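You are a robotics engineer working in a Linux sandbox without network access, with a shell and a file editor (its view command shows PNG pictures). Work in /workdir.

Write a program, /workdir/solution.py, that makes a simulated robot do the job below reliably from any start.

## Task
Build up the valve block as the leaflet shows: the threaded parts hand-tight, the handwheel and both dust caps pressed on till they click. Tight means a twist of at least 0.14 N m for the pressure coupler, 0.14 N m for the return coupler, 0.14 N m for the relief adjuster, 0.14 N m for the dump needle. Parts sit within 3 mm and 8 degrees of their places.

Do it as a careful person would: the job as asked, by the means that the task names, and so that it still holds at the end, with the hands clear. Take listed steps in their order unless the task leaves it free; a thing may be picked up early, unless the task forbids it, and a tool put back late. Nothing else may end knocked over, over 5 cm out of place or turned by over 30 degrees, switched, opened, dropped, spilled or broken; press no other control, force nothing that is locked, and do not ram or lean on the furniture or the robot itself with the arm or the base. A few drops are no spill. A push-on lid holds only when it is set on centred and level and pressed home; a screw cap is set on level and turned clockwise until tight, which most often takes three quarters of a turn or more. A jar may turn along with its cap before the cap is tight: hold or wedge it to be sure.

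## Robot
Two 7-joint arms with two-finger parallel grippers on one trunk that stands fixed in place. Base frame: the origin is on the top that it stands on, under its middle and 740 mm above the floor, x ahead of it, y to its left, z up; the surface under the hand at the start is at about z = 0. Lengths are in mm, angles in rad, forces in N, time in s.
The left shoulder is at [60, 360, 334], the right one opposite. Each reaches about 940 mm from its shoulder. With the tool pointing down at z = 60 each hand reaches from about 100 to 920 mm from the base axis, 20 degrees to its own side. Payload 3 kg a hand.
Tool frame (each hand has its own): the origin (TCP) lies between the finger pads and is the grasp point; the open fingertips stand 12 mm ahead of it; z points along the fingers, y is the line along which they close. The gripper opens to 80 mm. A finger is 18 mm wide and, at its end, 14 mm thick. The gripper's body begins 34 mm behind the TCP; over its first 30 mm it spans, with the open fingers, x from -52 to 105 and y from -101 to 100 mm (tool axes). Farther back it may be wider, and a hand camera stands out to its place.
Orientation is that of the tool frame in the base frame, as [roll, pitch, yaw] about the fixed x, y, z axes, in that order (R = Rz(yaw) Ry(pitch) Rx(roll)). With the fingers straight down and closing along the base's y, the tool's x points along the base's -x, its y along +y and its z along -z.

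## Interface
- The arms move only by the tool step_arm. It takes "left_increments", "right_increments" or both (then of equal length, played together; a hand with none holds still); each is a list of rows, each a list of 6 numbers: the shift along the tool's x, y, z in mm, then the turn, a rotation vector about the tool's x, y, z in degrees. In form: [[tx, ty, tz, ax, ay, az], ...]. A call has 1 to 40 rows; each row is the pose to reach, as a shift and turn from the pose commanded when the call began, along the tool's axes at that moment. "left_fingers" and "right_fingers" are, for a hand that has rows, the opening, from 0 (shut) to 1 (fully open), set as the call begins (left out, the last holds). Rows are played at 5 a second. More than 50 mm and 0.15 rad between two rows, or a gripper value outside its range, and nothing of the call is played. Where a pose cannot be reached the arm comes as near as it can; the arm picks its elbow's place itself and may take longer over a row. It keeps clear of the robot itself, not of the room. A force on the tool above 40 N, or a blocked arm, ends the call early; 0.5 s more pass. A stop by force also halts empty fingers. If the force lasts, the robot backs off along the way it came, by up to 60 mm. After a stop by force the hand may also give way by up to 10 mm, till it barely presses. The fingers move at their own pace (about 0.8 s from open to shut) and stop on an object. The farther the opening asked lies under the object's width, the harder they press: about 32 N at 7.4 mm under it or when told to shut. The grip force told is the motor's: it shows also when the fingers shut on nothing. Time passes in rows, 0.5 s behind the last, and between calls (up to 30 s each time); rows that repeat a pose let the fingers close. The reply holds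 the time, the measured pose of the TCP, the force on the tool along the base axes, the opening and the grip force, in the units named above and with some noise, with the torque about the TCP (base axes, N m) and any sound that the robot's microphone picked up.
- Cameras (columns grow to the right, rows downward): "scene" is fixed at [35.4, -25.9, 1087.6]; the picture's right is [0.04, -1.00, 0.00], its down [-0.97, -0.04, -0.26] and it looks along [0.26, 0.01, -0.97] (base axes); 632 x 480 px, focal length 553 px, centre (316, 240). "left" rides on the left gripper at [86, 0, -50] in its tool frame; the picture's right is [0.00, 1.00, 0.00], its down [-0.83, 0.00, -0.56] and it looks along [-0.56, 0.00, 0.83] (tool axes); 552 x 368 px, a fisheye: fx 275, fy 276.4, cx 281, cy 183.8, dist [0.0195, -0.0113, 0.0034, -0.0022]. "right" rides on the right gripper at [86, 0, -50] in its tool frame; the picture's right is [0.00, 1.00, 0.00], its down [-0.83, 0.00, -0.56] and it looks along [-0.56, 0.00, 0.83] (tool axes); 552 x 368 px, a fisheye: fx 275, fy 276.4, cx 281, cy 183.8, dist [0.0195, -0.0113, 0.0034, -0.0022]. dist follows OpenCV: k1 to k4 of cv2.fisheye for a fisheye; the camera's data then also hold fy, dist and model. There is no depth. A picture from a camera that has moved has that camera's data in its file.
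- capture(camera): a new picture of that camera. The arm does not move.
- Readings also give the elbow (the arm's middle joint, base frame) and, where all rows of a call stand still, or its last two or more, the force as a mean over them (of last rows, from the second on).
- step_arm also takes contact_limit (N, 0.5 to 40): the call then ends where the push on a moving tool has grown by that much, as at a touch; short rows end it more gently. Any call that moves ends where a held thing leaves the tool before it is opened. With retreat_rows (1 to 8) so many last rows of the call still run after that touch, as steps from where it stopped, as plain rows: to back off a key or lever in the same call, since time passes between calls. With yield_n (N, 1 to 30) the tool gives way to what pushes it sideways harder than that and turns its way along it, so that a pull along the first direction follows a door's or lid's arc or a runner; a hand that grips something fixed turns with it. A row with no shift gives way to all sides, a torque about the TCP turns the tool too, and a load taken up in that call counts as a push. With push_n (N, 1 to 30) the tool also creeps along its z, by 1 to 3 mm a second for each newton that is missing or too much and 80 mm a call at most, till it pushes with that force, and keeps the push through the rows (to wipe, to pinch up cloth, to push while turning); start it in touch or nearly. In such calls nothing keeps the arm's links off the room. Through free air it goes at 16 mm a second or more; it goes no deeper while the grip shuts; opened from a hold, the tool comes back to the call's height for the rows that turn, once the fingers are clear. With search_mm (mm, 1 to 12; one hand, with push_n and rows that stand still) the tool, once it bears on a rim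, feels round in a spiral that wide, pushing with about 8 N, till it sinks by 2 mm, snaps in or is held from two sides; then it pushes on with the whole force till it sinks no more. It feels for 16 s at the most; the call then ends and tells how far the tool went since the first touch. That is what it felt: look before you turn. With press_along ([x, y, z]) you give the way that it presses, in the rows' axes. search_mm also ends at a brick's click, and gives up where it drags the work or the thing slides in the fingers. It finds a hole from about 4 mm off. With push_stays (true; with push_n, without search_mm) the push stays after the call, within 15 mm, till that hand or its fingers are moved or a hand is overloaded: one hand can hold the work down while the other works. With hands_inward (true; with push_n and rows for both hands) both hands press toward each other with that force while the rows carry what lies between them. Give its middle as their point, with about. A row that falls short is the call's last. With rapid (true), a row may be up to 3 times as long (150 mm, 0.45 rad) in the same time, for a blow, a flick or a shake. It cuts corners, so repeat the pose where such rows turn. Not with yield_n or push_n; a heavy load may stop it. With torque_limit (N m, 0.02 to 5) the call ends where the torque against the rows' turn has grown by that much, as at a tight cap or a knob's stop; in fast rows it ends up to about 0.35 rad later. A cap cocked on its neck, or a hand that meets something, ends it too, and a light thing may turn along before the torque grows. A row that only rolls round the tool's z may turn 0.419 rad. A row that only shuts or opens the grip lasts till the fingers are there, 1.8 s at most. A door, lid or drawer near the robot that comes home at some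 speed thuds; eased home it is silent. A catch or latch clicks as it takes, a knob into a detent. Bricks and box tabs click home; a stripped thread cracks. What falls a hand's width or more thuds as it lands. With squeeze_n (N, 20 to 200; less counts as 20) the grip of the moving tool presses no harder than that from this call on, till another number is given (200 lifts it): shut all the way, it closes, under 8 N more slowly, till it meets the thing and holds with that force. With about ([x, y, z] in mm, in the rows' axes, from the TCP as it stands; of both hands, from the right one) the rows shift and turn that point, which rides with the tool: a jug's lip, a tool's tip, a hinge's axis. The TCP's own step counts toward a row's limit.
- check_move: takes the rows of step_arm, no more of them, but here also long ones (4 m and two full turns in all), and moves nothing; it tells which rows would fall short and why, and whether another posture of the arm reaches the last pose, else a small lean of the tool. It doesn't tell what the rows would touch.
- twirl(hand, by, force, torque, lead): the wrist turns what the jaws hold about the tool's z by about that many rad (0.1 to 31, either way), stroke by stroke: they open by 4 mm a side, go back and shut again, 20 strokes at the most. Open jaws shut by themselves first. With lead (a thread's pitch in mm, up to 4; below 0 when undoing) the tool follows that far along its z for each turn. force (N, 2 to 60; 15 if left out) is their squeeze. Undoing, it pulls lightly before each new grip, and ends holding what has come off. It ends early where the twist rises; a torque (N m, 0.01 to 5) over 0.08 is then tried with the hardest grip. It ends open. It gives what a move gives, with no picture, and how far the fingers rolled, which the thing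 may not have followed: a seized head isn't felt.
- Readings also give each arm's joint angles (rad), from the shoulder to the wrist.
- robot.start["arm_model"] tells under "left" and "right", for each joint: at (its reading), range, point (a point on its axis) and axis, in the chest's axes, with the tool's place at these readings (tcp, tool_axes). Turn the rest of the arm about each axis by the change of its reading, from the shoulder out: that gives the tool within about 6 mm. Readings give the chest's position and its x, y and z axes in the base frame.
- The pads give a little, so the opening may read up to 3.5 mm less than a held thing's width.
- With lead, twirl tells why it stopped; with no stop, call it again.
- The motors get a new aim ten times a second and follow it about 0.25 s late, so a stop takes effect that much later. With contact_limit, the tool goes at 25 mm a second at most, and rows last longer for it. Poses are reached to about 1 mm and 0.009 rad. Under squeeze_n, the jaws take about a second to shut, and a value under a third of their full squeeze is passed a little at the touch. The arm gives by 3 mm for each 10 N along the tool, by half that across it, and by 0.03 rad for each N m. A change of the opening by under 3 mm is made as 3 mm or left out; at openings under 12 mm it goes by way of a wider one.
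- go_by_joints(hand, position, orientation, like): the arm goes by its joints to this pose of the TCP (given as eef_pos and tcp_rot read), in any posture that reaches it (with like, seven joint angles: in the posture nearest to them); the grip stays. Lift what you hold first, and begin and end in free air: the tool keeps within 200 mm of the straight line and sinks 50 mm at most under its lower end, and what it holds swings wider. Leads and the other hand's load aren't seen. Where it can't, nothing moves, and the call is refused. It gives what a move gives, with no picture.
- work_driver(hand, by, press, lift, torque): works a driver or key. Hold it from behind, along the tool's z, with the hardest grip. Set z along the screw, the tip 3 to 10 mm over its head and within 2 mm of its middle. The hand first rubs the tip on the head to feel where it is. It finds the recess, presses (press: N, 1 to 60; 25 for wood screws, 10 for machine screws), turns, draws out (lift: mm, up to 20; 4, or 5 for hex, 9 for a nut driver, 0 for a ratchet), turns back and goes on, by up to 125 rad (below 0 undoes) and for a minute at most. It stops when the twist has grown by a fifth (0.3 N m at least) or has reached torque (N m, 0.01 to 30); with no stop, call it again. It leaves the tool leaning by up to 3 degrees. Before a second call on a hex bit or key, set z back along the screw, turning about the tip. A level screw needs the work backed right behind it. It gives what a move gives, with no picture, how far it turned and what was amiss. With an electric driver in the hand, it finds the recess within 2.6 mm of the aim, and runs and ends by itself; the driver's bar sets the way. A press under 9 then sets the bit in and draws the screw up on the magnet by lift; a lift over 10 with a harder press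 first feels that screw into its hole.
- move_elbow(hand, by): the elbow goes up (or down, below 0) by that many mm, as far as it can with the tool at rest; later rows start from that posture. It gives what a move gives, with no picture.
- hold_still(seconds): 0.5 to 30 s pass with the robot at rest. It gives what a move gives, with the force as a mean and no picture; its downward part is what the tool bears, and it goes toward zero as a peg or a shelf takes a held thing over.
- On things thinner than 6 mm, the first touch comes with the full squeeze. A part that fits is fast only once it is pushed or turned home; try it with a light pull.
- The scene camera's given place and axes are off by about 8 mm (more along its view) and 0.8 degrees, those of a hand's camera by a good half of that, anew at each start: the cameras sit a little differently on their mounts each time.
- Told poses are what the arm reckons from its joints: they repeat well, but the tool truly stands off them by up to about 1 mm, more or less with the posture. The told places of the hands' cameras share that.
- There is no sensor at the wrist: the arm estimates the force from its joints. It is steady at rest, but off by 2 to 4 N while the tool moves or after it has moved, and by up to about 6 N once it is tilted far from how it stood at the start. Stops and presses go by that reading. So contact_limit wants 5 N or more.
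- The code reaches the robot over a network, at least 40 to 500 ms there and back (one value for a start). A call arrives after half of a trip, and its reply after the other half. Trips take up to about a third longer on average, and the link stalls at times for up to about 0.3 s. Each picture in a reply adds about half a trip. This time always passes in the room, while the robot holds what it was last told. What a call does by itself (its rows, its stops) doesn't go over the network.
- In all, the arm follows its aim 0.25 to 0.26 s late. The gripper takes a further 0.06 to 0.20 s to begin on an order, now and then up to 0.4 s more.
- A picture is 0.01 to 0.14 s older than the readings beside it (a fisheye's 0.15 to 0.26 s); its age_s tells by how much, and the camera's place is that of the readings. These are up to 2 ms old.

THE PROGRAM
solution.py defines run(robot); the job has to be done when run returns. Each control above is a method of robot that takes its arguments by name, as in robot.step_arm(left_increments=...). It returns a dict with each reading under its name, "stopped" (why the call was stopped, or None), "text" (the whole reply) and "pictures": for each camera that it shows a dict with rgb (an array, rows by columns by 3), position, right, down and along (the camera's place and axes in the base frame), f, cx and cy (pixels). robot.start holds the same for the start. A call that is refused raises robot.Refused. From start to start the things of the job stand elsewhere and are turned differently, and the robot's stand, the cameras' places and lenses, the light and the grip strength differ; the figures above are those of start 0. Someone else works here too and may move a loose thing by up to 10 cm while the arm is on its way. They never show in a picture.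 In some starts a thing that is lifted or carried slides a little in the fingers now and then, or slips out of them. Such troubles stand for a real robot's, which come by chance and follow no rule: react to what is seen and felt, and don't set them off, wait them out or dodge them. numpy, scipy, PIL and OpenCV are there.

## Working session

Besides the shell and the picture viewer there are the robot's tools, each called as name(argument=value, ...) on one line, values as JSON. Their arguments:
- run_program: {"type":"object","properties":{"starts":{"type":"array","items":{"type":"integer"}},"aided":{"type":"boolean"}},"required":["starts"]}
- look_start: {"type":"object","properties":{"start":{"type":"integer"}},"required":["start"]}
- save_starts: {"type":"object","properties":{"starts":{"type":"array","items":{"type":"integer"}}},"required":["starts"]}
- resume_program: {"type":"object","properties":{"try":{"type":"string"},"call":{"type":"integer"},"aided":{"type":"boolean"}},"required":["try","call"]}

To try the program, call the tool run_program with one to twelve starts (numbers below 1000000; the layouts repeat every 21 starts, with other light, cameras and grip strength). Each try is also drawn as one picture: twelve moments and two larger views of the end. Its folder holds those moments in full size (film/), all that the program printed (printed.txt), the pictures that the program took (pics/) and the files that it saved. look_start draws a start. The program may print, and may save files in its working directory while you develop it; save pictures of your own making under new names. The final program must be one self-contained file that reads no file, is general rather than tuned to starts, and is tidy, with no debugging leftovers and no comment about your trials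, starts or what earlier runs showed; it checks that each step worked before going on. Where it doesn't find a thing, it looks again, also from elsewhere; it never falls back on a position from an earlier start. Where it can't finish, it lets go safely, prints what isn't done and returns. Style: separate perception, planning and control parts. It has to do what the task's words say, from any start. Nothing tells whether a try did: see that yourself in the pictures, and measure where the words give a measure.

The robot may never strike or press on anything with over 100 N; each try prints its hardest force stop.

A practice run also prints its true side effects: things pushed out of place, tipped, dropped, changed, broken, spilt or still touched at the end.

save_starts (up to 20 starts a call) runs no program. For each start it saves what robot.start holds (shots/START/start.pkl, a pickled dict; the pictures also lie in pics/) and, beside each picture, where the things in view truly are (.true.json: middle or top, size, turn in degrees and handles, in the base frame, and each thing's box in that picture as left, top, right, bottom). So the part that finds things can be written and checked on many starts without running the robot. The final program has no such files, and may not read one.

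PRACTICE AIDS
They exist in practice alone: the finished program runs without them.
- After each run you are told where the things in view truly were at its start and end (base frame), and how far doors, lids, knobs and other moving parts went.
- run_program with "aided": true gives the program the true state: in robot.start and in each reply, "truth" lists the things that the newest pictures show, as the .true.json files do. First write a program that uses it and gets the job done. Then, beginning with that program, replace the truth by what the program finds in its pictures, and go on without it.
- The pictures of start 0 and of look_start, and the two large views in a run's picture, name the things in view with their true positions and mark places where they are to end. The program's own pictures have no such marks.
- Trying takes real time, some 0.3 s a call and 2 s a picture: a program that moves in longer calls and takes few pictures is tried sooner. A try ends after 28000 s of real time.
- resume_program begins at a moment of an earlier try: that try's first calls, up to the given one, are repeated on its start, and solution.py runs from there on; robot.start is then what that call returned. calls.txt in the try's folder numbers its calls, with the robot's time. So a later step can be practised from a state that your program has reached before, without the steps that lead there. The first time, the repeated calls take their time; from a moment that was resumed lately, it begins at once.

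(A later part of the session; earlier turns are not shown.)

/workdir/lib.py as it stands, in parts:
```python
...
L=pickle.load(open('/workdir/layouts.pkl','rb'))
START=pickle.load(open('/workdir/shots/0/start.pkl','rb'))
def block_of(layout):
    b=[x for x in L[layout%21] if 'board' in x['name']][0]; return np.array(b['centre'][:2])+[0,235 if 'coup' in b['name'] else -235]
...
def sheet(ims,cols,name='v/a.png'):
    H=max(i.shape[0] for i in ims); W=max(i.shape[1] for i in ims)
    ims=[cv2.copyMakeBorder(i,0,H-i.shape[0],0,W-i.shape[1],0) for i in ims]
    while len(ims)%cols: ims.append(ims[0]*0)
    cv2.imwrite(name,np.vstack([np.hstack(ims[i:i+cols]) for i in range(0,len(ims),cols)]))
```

View /workdir/v/a.png

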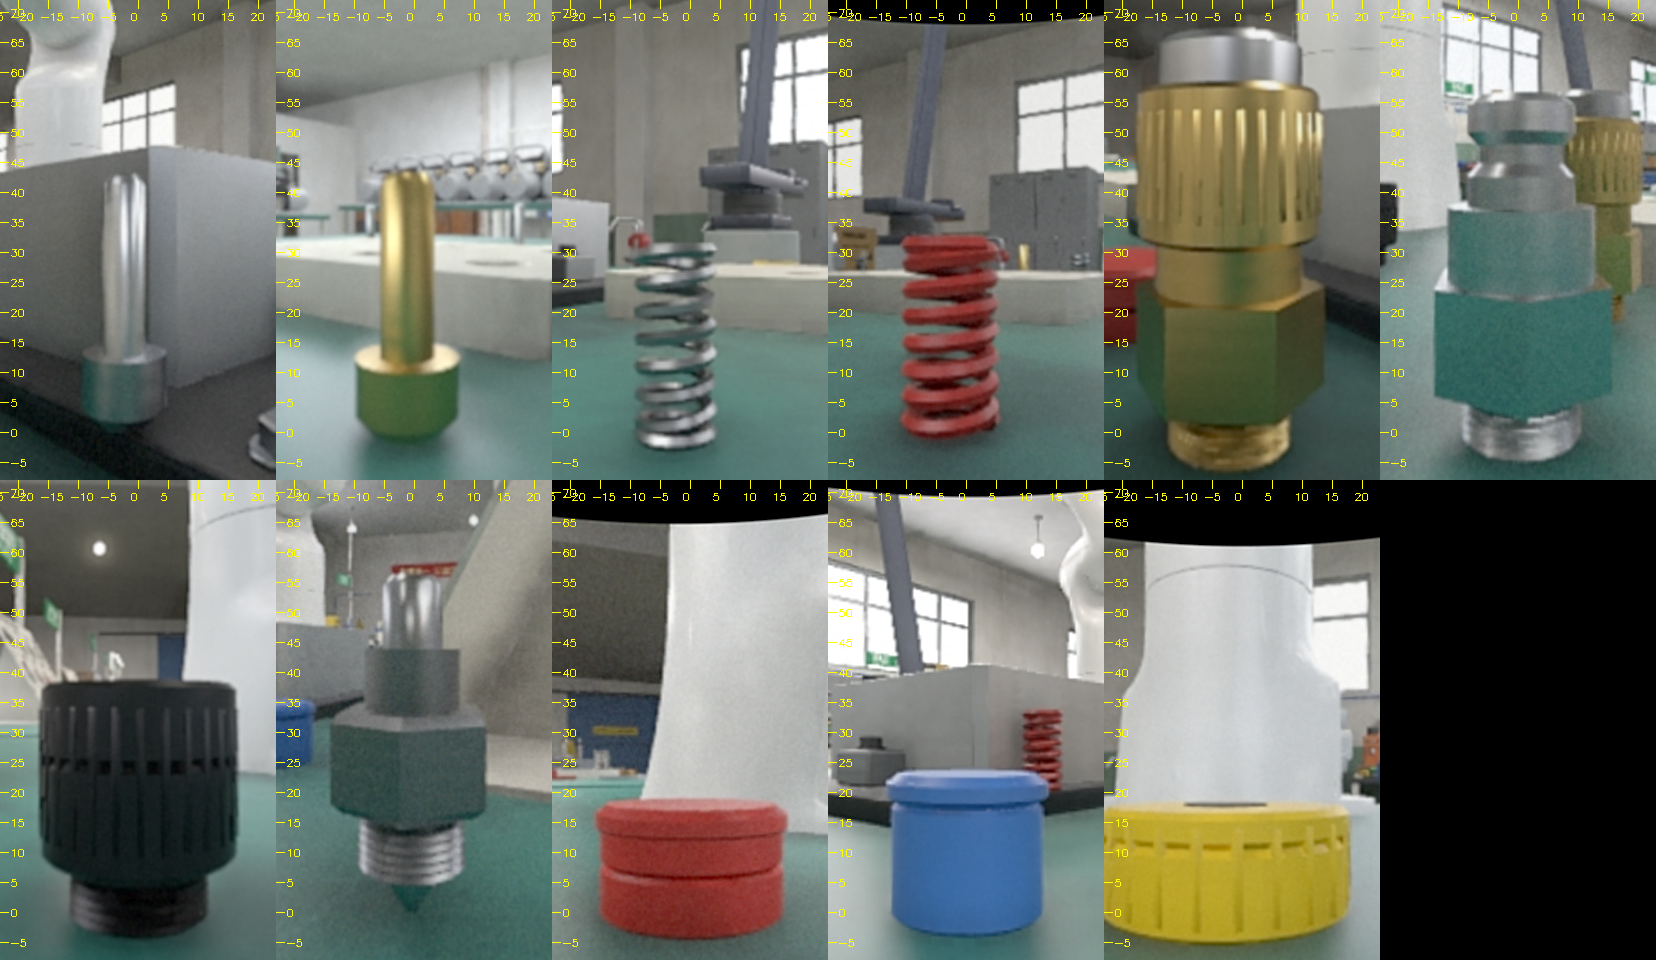

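```bash
cd /workdir; cat > t5.py <<'E'
from lib import *
for k,T in L.items():
    print(k,block_of(k),[ (x['name'],x['centre'],x['tilt'],x['yaw'],x['foot_top_z']) for x in T if x.get('tilt') and x['name']!='leaflet'],[(x['centre'],x['yaw']) for x in T if x['name']=='leaflet'])
print([x for x in L[1] if x.get('tilt')][:2]); print(set(x['name'] for T in L.values() for x in T))
print(START.keys())
E
python t5.py; cat dev/e8.py | head -70; cat t2.py | head -50
```

```text
0 [290. -80.] [] [([577.0, -69.0, 133.0], -103.0)]
1 [290. -30.] [('relief spring', [195.0, 88.0, 8.0], 90, -108.0, [-4.0, 20.0])] [([580.0, -86.0, 133.0], -96.0)]
2 [290. 120.] [] [([546.0, 96.0, 133.0], -88.0)]
3 [ 290. -180.] [] [([584.0, -285.0, 133.0], -91.0)]
4 [290. -80.] [] [([584.0, -138.0, 133.0], -84.0)]
5 [290. 220.] [] [([593.0, 297.0, 133.0], -88.0)]
6 [290.  20.] [] [([562.0, 56.0, 133.0], -94.0)]
7 [290.  20.] [] [([563.0, 77.0, 133.0], -96.0)]
8 [290.  20.] [('return coupler', [423.0, -101.0, 13.0], 97, 57.0, [-10.0, 37.0])] [([552.0, 37.0, 133.0], -91.0)]
9 [ 240. -230.] [] [([553.0, -255.0, 133.0], -97.0)]
10 [ 290. -180.] [('relief poppet', [459.0, -130.0, 7.0], 98, 127.0, [-6.0, 20.0]), ('return coupler', [419.0, -186.0, 13.0], 97, 96.0, [-10.0, 37.0])] [([576.0, -75.0, 133.0], -86.0)]
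11 [290.  20.] [] [([565.0, 71.0, 133.0], -89.0)]
12 [ 290. -130.] [('pressure coupler', [424.0, -207.0, 15.0], 90, 96.0, [-7.0, 36.0]), ('relief adjuster', [180.0, -165.0, 16.0], 90, -93.0, [-5.0, 37.0])] [([565.0, -79.0, 133.0], -93.0)]
13 [ 240. -230.] [('check spring', [332.0, -122.0, 7.0], 90, 91.0, [-2.0, 15.0])] [([528.0, -151.0, 133.0], -91.0)]
14 [290. -80.] [('relief poppet', [177.0, -46.0, 7.0], 98, -84.0, [-8.0, 22.0])] [([578.0, -206.0, 133.0], -76.0)]
15 [ 290. -180.] [('return coupler', [150.0, -190.0, 13.0], 97, -71.0, [-10.0, 37.0])] [([586.0, -145.0, 133.0], -102.0)]
16 [290. -80.] [] [([552.0, -82.0, 133.0], -92.0)]
17 [290. -80.] [] [([575.0, -121.0, 133.0], -84.0)]
18 [290.  20.] [] [([597.0, 74.0, 133.0], -81.0)]
19 [ 290. -180.] [('relief adjuster', [294.0, -314.0, 16.0], 90, -180.0, [-1.0, 33.0])] [([606.0, -162.0, 133.0], -81.0)]
20 [290. 120.] [] [([565.0, 1.0, 133.0], -96.0)]
[{'name': 'relief spring', 'centre': [195.0, 88.0, 8.0], 'size': [17.0, 17.0, 32.0], 'yaw': -108.0, 'tilt': 90, 'foot_top_z': [-4.0, 20.0], 'box': [279, 246, 289, 262]}]
{'dump handwheel', 'relief adjuster', 'pressure dust cap', 'relief poppet', 'check poppet', 'dump needle', 'poppet board', 'check spring', 'relief spring', 'leaflet', 'return coupler', 'coupler board', 'return dust cap', 'pressure coupler'}
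dict_keys(['stopped', 'text', 'clock', 'left_eef_pos', 'left_tcp_rot', 'left_contact_force', 'left_moment', 'left_width', 'left_gripper_force', 'left_joint angles', 'left_elbow', 'right_eef_pos', 'right_tcp_rot', 'right_contact_force', 'right_moment', 'right_width', 'right_gripper_force', 'right_joint angles', 'right_elbow', 'chest position', 'chest axes', 'pictures', 'arm_model'])
def run(robot):
    st=pickle.load(open('/workdir/shots/0/start.pkl','rb'))
    robot.start={**st,**robot.start}
    g=Rig(robot); g.call('hold_still',seconds=0.5); g.aim={h:g.pose(h) for h in HANDS}
    try: job(g,robot)
    finally: g.save()
def job(g,robot):
    bc=np.array([290,-80.])
    fixed=[box(level(*bc),(-55,-70,0),(55,70,60)),box(level(*bc),(-70,-115,0),(70,115,10)),box(level(*bc),(-13,-92,0),(13,92,33)),box(level(bc[0],bc[1]+235),(-55,-85,0),(55,85,20)),box(level(bc[0],bc[1]-235),(-62,-75,0),(62,75,24))]
    F=level(577,-69,0,-13)@Pose(np.array([-96.,0,0]),turn('y',27))
    fixed.append(box(F,(0,-212,0),(120,212,300)))
    P={n:dict(name=n,p=np.array(p,float),r=r,h=h,g=gz) for n,p,r,h,gz in (('pressure coupler',(331,-433,0),15,66,54),('return coupler',(318,-116,50),12,56,0),('relief adjuster',(262,-44,51),16,38,0),('dump needle',(262,-116,42),9,56,0),('pressure dust cap',(146,-213,0),15,18,15),('return dust cap',(400,-244,0),12.5,23,19),('dump handwheel',(269,311,0),20,17,15))}
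    def solids(*ex): return fixed+[cylinder(level(*y['p']),y['r'],0,y['h']) for y in P.values() if y['name'] not in ex]
    def park(h):
        if np.abs(g.q(h)-PARK).max()>0.1: g.travel(h,PARK,g.space(h,solids(),80))
    def truth(h,tag,name): print('   truth',[ (t['centre'],t['tilt'],t['yaw']) for t in g.snap(h,tag+' '+name)['truth'] if t['name']==name])
    def pick(x,h,pitches=(0,)):
        park(other(h)); w=2*x['r']+18
        sp=g.space(h,solids(x['name']),w)
        Y=[(y,pt) for y in range(-180,180,15) for pt in pitches]
        poses=[Pose(x['p']+UP*x['g'],turn('z',y)@turn('y',pt)@DOWN) for y,pt in Y]
        _,_,i,q2,q=g.options(h,sp,poses,[-55*t.z for t in poses],[abs(pt)/15 for y,pt in Y])[0]
        G=poses[i]; print('pick',x['name'],Y[i],q2,q)
        g.fingers(h,80); g.travel(h,q2,g.space(h,solids(),80),G.shifted(-55*G.z)); g.snap(h,'pre '+x['name'])
        g.fingers(h,w); g.glide(h,G,12); g.snap(h,'at '+x['name'])
        g.fingers(h,0,hold=3); g.say(h,'shut'); g.glide(h,G.shifted(-55*G.z),12); g.say(h,'lifted'); g.snap(h,'held '+x['name'])
        x['in']=G.inverse()@level(*x['p']); x['pitch']=Y[i][1]
    def bring(x,h,foot,yaws=range(-180,180,15)):
        held=np.c_[x['in'].apply(np.linspace((0,0,x['r']*.8),(0,0,x['h']-x['r']*.8),3)),np.full(3,x['r'])]
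        sp=g.space(h,solids(x['name']),2*x['r'],held)
        poses=[Pose(foot+UP*(x['g']+20),turn('z',y)@turn('y',x['pitch'])@DOWN) for y in yaws]
        _,_,i,q2,q=g.options(h,sp,poses,[20*UP for t in poses],[abs(y)/90 for y in yaws])[0]
        g.travel(h,q2,sp,poses[i].shifted(20*UP)); G=poses[i].shifted(-20*UP)
        g.glide(h,G.shifted(14*UP),8); g.snap(h,'over '+x['name']); g.say(h,'over'); return G
    def leave(x,h,p):
        g.fingers(h,max(g.now[h+'_width']+10,18),hold=2); g.glide(h,g.aim[h].shifted(-60*g.aim[h].z),12); x['p']=np.array(p); truth(h,'left',x['name'])
    h='right'
    # needle by its collar, single strokes
    G=Pose(np.array([262,-116,90.]),turn('z',35)@DOWN); g.glide(h,G.shifted(55*UP),width=26); g.glide(h,G,8,contact_limit=8); g.say(h,'needle'); g.snap(h,'needle')
    for k in range(4):
        g.call('twirl',hand=h,by=1.3,force=25,torque=0.22,lead=1.5); g.say(h,'twirl'); print(g.now[h+'_tcp_rot']); g.aim[h]=g.pose(h); truth(h,'tw','dump needle')
        if g.now['stopped']: break
        g.glide(h,Pose(np.r_[G.p[:2],g.aim[h].p[2]],G.R))
    leave(P['dump needle'],h,(262,-116,42))
    x=P['pressure coupler']; pick(x,h); G=bring(x,h,np.array([318,-44,60.]),[45,30,60]); g.glide(h,G.shifted(-25*UP),3,contact_limit=7); g.say(h,'in'); g.snap(h,'in')
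    for k,by in enumerate((1.6,2,2.5,3,3,3,3,3,3,3,3,3)):
        g.call('twirl',hand=h,by=by,force=25,torque=0.22,lead=1.5); g.say(h,f'twirl {by}'); print(g.now[h+'_tcp_rot']); g.aim[h]=g.pose(h); truth(h,'tw',x['name'])
        if g.now['stopped']: break
        g.glide(h,Pose(np.r_[G.p[:2],g.aim[h].p[2]],G.R))
    leave(x,h,(318,-44,50))
    for n,h,top,ys in (('dump handwheel','left',(262,-116,98.),(-15,0,15)),('pressure dust cap','right',(318,-44,116.),(-15,0,15)),('return dust cap','right',(318,-116,106.),(-15,0,15))):
        x=P[n]; pick(x,h,(0,15,-15,30)); G=bring(x,h,np.array(top),ys)
        g.glide(h,G.shifted(-25*UP),3,contact_limit=5); g.say(h,'touch'); truth(h,'touch',n)
        for f in (10,16,22,28):
            g.glide(h,g.aim[h],hold=9,push_n=f,press_along=(g.aim[h].R.T@-UP).tolist()); g.say(h,f'push {f}')
            if 'click' in g.now['text']: print(g.now['text']); break
        leave(x,h,np.array(top)-[0,0,12])
    g.snap(h,'end'); print(g.shots[-1]['truth'])
import pickle,time,sys
exec(open('src/00_head.py').read()); exec(open('src/40_kin.py').read())
np.set_printoptions(precision=2,suppress=True,linewidth=200)
d=pickle.load(open('shots/0/start.pkl','rb')); L=pickle.load(open('layouts.pkl','rb'))
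C={h:Chain(h,d) for h in HANDS}
if __name__=='__main__':
  print(C['right'].tool([0.279, -0.56, 0.4, 2.489, 0.22, 1.187, 0.539]).p,C['left'].tool([0.188, -0.611, 0.492, 2.791, 0.342, 0.941, 1.614]), C['left'].tool_turn, C['right'].tool_turn)
  PARK={'left':np.array([-1.0,-0.3,0,1.9,0,1.5,0]),'right':np.array([-1.0,-0.3,0,1.9,0,1.5,0])}
  print(C['left'].tool(PARK['left']).p)
  GH={'check poppet':36,'relief poppet':36,'check spring':28,'relief spring':28,'pressure coupler':50,'return coupler':44,'relief adjuster':30,'dump needle':42,'pressure dust cap':15,'return dust cap':17,'dump handwheel':15}
  for l in L:
    T=L[l]; lf=[x for x in T if x['name']=='leaflet'][0]
    b=[x for x in T if 'board' in x['name']][0]; bc=np.array(b['centre'][:2])+[0,235 if 'coup' in b['name'] else -235]
    fixed=mast_solids()+foot_solids(C['left'].shoulder)+foot_solids(C['right'].shoulder)
    fixed+=[box(level(*bc),(-57,-72,0),(57,72,60)),box(level(*bc),(-72,-115,0),(72,115,14)),box(level(*bc),(-15,-92,0),(15,92,35)),box(level(bc[0],bc[1]+235),(-55,-85,0),(55,85,20)),box(level(bc[0],bc[1]-235),(-62,-75,0),(62,75,24))]
    F=level(*lf['centre'][:2],0,lf['yaw']+90)@Pose(np.array([-96.,0,0]),turn('y',27))
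    fixed.append(box(F,(0,-212,0),(120,212,300)))
    P=[x for x in T if x['name'] in GH]
    for x in P:
        if x['tilt']: continue
        sol=fixed+[cylinder(level(*y['centre'][:2]),y['size'][0]/2,0,y['foot_top_z'][1]) for y in P if np.linalg.norm(np.subtract(y['centre'],x['centre']))>5]
        p=np.array([*x['centre'][:2],x['foot_top_z'][0]+GH[x['name']]]); res=[]; t=time.time()
        for pitches in ((0,),(-25,-15,15,30,45,55)):
          for h in HANDS:
            o=HANDS[1-HANDS.index(h)]; c,r,_=C[o].spheres([PARK[o]],gripper_spheres(80))
            sp=Space(C[h],gripper_spheres(x['size'][0]+18),sol,(c[0],r))
            Y=[(y,pt) for y in range(-180,180,15) for pt in pitches]
            R=np.array([turn('z',y)@turn('y',pt)@DOWN for y,pt in Y]); pp=np.array([[p[0],p[1],max(p[2],2+12*np.cos(np.radians(pt))+9*abs(np.sin(np.radians(pt))))] for y,pt in Y])
            ok=np.flatnonzero(sp.tool_clearance(pp,R)>0)
            if not len(ok): continue
            i=np.repeat(ok,8); q,g=C[h].solve(pp[i],R[i],C[h].seeds(pp[i])); i,q=i[g],q[g]
            if not len(i): continue
            cl=sp.clearance(q); i,q=i[cl>0],q[cl>0]
            if not len(i): continue
            q2,g=C[h].solve(pp[i]-R[i][:,:,2]*55,R[i],q,10,0)
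            g&=(sp.clearance(q2)>0)&(C[h].room(q2)>0.06)&(C[h].room(q)>0.06)&(np.abs(q2-q).max(1)<0.6)
            if g.any(): res.append((h,sorted(set(Y[k] for k in i[g]),key=lambda a:abs(a[1]))))
          if res: break
        if not res or res[0][1][0][1]!=0: print(l,x['name'],p,round(time.time()-t,1),[(h,len(a),a[:3]) for h,a in res])
```

```bash
cd /workdir; grep -l "twirl 1.6" runs/*/printed.txt; cut -c1-330 $(grep -l "twirl 1.6" runs/*/printed.txt | head -1) | grep -v "^   truth" | head -70
```

```text
runs/012_start0/printed.txt
 765.5 needle right [ 261.9 -115.4   89.9] off [-0.1  0.6 -0.1] F [-1.2, 0.6, -0.3] M [-0.11, 0.08, -0.04] w 26.1 0.0 {}
 775.0 twirl right [ 261.8 -116.5   90.1] off [-0.2 -0.5  0.1] F [1.0, 0.9, -1.3] M [-0.13, 0.24, -0.28] w 25.3 0.0 {'fingers rolled': 1.292, 'strokes': 2}
[-3.14, -0.002, 2.459]
 786.8 twirl right [ 261.9 -116.7   89.5] off [-0.1 -0.7 -0.6] F [0.4, 1.4, -2.2] M [-0.29, 0.05, 0.15] w 25.3 0.1 {'fingers rolled': 1.292, 'strokes': 2}
[3.14, 0.004, 2.445]
 798.9 twirl right [ 261.7 -116.4   89.5] off [-0.3 -0.4  0. ] F [0.7, 0.2, -2.4] M [0.01, 0.39, -0.06] w 25.3 0.0 {'fingers rolled': 1.292, 'strokes': 2}
[-3.14, -0.002, 2.456]
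 811.6 twirl right [ 261.7 -116.4   89.3] off [-0.3 -0.4 -0.2] F [1.0, 1.7, -2.6] M [-0.23, 0.1, -0.04] w 25.3 0.0 {'fingers rolled': 1.292, 'strokes': 2}
[-3.14, 0.0, 2.454]
pick pressure coupler (-90, 0) [-1.34 -0.9   1.5   2.97  1.37  0.93  0.45] [-1.55 -0.93  1.82  2.91  1.64  0.89  0.31]
 832.3 shut right [ 331.1 -433.3   54. ] off [ 0.1 -0.3  0. ] F [0.8, -0.1, -0.8] M [0.06, 0.16, 0.12] w 29.1 32.2 {}
 833.9 lifted right [ 330.4 -433.3  108.8] off [-0.6 -0.3 -0.2] F [0.8, 0.3, -4.0] M [-0.15, 0.1, 0.16] w 29.1 31.8 {}
posture differs [-0.55 -0.81  1.54  2.61  1.1   0.95 -0.39] [-0.61 -0.76  1.52  2.63  1.06  0.9  -0.3 ] stopped (right hand): the held thing left the tool; the commanded pose is now the measured one
 840.6 over right [343.3 -74.4 129. ] off [ 25.3 -30.4   1. ] F [-0.7, 0.4, -2.0] M [-0.04, -0.06, -0.15] w 0.0 25.3 {}
 843.9 in right [343.4 -74.5  89.6] off [ 25.4 -30.5   0.6] F [0.7, 0.6, -2.0] M [-0.07, 0.07, 0.04] w 0.0 25.3 {}
 847.1 twirl 1.6 right [343.4 -74.4  89.7] off [ 25.4 -30.4   0.7] F [0.9, 0.6, -1.9] M [-0.08, 0.08, 0.03] w 0.0 25.1 {'stopped': 'the jaws are shut, and hold nothing', 'fingers rolled': 0.0, 'strokes': 0}
[3.14, 0.007, -2.786]
 851.2 twirl 2 right [318.2 -44.7  89.9] off [ 0.2 -0.7  0.2] F [0.2, 1.7, -1.2] M [-0.26, 0.08, 0.02] w 0.0 25.2 {'stopped': 'the jaws are shut, and hold nothing', 'fingers rolled': 0.0, 'strokes': 0}
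[3.137, 0.0, -2.618]
 855.2 twirl 2.5 right [317.9 -43.1  89.9] off [-0.1  0.9  0. ] F [0.1, 0.6, -2.4] M [-0.13, 0.11, 0.08] w 0.0 24.3 {'stopped': 'the jaws are shut, and hold nothing', 'fingers rolled': 0.0, 'strokes': 0}
[-3.14, -0.003, -2.618]
 859.2 twirl 3 right [318.2 -44.1  90. ] off [ 0.2 -0.1  0.1] F [0.7, -1.2, -2.3] M [0.01, 0.21, 0.06] w 0.0 25.1 {'stopped': 'the jaws are shut, and hold nothing', 'fingers rolled': 0.0, 'strokes': 0}
[-3.142, 0.005, -2.62]
 863.2 twirl 3 right [318.2 -44.1  90. ] off [ 0.2 -0.1  0. ] F [0.7, -1.0, -2.2] M [0.0, 0.21, 0.05] w 0.0 24.7 {'stopped': 'the jaws are shut, and hold nothing', 'fingers rolled': 0.0, 'strokes': 0}
[-3.142, 0.005, -2.62]
 867.1 twirl 3 right [317.  -44.3  90. ] off [-1.  -0.3  0. ] F [1.1, 0.7, -1.5] M [-0.17, 0.22, 0.06] w 0.0 24.1 {'stopped': 'the jaws are shut, and hold nothing', 'fingers rolled': 0.0, 'strokes': 0}
[-3.138, -0.007, -2.619]
 871.1 twirl 3 right [318.1 -44.   89.9] off [ 0.1  0.  -0.1] F [-1.0, 0.3, -1.1] M [-0.16, 0.08, 0.03] w 0.0 25.5 {'stopped': 'the jaws are shut, and hold nothing', 'fingers rolled': 0.0, 'strokes': 0}
[3.136, -0.004, -2.611]
 875.1 twirl 3 right [318.  -44.   89.9] off [0. 0. 0.] F [-0.2, 0.1, -2.4] M [-0.12, 0.18, 0.03] w 0.0 25.2 {'stopped': 'the jaws are shut, and hold nothing', 'fingers rolled': 0.0, 'strokes': 0}
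[-3.141, 0.005, -2.62]
 879.1 twirl 3 right [318.  -44.   89.9] off [0. 0. 0.] F [-0.2, -0.1, -2.3] M [-0.09, 0.18, 0.03] w 0.0 25.5 {'stopped': 'the jaws are shut, and hold nothing', 'fingers rolled': 0.0, 'strokes': 0}
[-3.141, 0.005, -2.62]
 883.0 twirl 3 right [318.2 -43.9  89.8] off [ 0.2  0.1 -0.1] F [0.3, 1.0, -2.0] M [-0.23, 0.21, 0.07] w 0.0 24.9 {'stopped': 'the jaws are shut, and hold nothing', 'fingers rolled': 0.0, 'strokes': 0}
[-3.138, -0.007, -2.62]
 887.0 twirl 3 right [318.1 -44.1  89.8] off [ 0.1 -0.1  0. ] F [0.8, 1.2, -3.1] M [-0.24, 0.27, 0.09] w 0.0 25.4 {'stopped': 'the jaws are shut, and hold nothing', 'fingers rolled': 0.0, 'strokes': 0}
[-3.141, 0.005, -2.62]
 891.0 twirl 3 right [318.2 -44.1  89.8] off [ 0.2 -0.1  0. ] F [1.1, -0.4, -2.1] M [-0.12, 0.33, 0.06] w 0.0 25.3 {'stopped': 'the jaws are shut, and hold nothing', 'fingers rolled': 0.0, 'strokes': 0}
[3.136, -0.004, -2.611]
pick dump handwheel (-15, 30) [-0.67  0.12  0.86  2.85 -0.17  0.75  0.1 ] [-0.53  0.31  0.61  2.87 -0.47  0.59  0.31]
 911.5 shut left [269.7 310.6  15.5] off [0. 0. 0.] F [0.6, 0.6, 0.9] M [0.11, 0.23, -0.16] w 38.5 32.2 {}
 913.1 lifted left [295.7 303.8  62.2] off [ 0.14 -0.08 -0.43] F [-0.5, -0.1, -0.7] M [0.26, 0.12, -0.16] w 38.5 32.0 {}
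 921.3 over left [ 262.5 -116.3  127.3] off [ 0.5 -0.3  0.3] F [0.1, 0.6, 0.4] M [0.08, 0.11, -0.14] w 38.5 31.9 {}
 924.0 touch left [ 262.3 -116.1  103.1] off [0. 0. 0.] F [1.3, 0.4, 0.9] M [0.14, 0.22, -0.15] w 38.5 31.6 {'stopped': "stopped in row 10 (left hand): the force on the tool changed by as much as was asked; the commanded pose now lies on the row's line, as far along as the tool got"}
 927.7 push 10 left [ 262.7 -116.5  103. ] off [0. 0. 0.] F [1.2, 0.2, 8.6] M [0.15, 0.17, -0.13] w 38.5 31.4 {}
 930.2 push 16 left [ 263.  -116.7  102.9] off [0. 0. 0.] F [0.2, 2.2, 14.8] M [0.15, 0.21, -0.14] w 38.5 32.2 {}
 932.8 push 22 left [ 262.8 -116.4  101.7] off [0. 0. 0.] F [-1.3, 6.7, 21.2] M [0.27, 0.2, -0.06] w 38.7 31.7 {'heard': 'snap'}
 935.4 push 28 left [ 262.9 -116.4  101.5] off [0. 0. 0.] F [-2.3, 8.4, 27.8] M [0.26, 0.19, -0.13] w 38.5 32.5 {}
pick pressure dust cap (15, 30) [-0.57 -0.69  1.68  2.95  1.16  1.17 -0.36] [-0.71 -0.75  2.    2.94  1.43  1.13 -0.46]
 956.1 shut right [ 145.6 -212.5   15.1] off [-0.4  0.1 -1. ] F [0.4, -0.7, -0.4] M [-0.24, 0.3, -0.17] w 29.2 32.6 {}
 957.7 lifted right [ 172.2 -206.    61.6] off [-0.36 -0.12 -1.03] F [-0.1, -1.3, -2.5] M [-0.01, 0.24, -0.02] w 29.2 32.2 {}
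 965.8 over right [318.  -43.7 145. ] off [0.  0.3 0. ] F [-0.2, 1.8, -0.8] M [-0.11, 0.15, 0.01] w 29.2 32.3 {}
 969.1 touch right [318.1 -43.8 105.6] off [ 0.1  0.2 -0.4] F [-0.3, -1.1, -1.2] M [0.06, 0.12, -0.2] w 29.2 32.0 {}
 972.8 push 10 right [318.9 -43.9  80.7] off [0. 0. 0.] F [-1.5, -0.9, 11.5] M [-0.12, 0.2, -0.1] w 29.2 31.7 {}
 975.3 push 16 right [319.2 -43.6  80.6] off [0. 0. 0.] F [-0.7, -1.6, 15.4] M [-0.13, 0.26, -0.07] w 29.2 31.7 {}
 977.9 push 22 right [319.4 -43.5  80.4] off [0. 0. 0.] F [-1.5, -2.5, 21.8] M [-0.18, 0.28, -0.06] w 29.2 31.9 {}
 980.4 push 28 right [320.1 -43.4  80. ] off [0. 0. 0.] F [-3.4, -1.5, 27.5] M [-0.12, 0.09, -0.08] w 29.2 32.1 {}
pick return dust cap (-30, 0) [-1.26 -0.61  1.86  2.73  1.25  0.61 -0.  ] [-1.46 -0.75  2.12  2.64  1.51  0.62 -0.17]
 995.2 shut right [ 400.3 -244.    18.9] off [ 0.3  0.  -0.1] F [0.5, -0.2, 0.5] M [-0.11, 0.1, 0.13] w 24.1 32.7 {}
 996.8 lifted right [ 399.5 -244.    73.4] off [-0.5  0.  -0.6] F [0.5, 0.4, -2.2] M [-0.03, 0.24, 0.04] w 24.1 31.4 {}
1002.7 over right [ 318.3 -116.   139.2] off [0.3 0.  0.2] F [0.4, 1.3, -1.0] M [-0.17, 0.25, -0.03] w 24.1 32.0 {}
1005.7 touch right [ 317.8 -116.1  107.3] off [0. 0. 0.] F [-1.1, -0.1, -4.5] M [-0.09, 0.25, 0.03] w 24.1 31.8 {'stopped': "stopped in row 12 (right hand): the force on the tool changed by as much as was asked; the commanded pose now lies on the row's line, as far along as the tool got", 'heard': 'snap'}
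1009.5 push 10 right [ 317.9 -116.1  107.1] off [0. 0. 0.] F [-5.6, -2.9, 10.8] M [-0.02, 0.24, 0.05] w 24.1 32.2 {}
1012.0 push 16 right [ 317.9 -116.1  107. ] off [0. 0. 0.] F [-6.6, -3.3, 14.8] M [-0.03, 0.29, -0.03] w 24.1 31.9 {}
1014.6 push 22 right [ 318.  -116.1  106.8] off [0. 0. 0.] F [-9.4, -5.1, 23.3] M [-0.1, 0.28, 0.04] w 24.1 31.9 {}
1017.1 push 28 right [ 318.4 -116.1  106.3] off [0. 0. 0.] F [-10.6, -5.9, 27.0] M [-0.14, 0.25, 0.04] w 24.1 31.7 {}
[{'name': 'check poppet', 'centre': [318.0, -44.0, 51.0], 'size': [14.0, 14.0, 42.0], 'yaw': -16.0, 'tilt': 0, 'foot_top_z': [30.0, 72.0]}, {'name': 'check spring', 'centre': [318.0, -44.0, 58.0], 'size': [14.0, 14.0, 32.0], 'yaw': 78.0, 'tilt': 0, 'foot_top_z': [42.0, 74.0]}, {'name': 'check poppet', 'centre': [318.0, -116.0, 5
```

```bash
cd /workdir; cat > t6.py <<'E'
from lib import *
ims=[]
for s in range(0,40,2):
    d=pickle.load(open(f'shots/{s}/start.pkl','rb')); ims.append(cv2.resize(d['pictures']['scene']['rgb'][...,::-1],None,fx=0.5,fy=0.5,interpolation=cv2.INTER_AREA))
sheet(ims,5)
E
python t6.py
```

```text
(no output)
```

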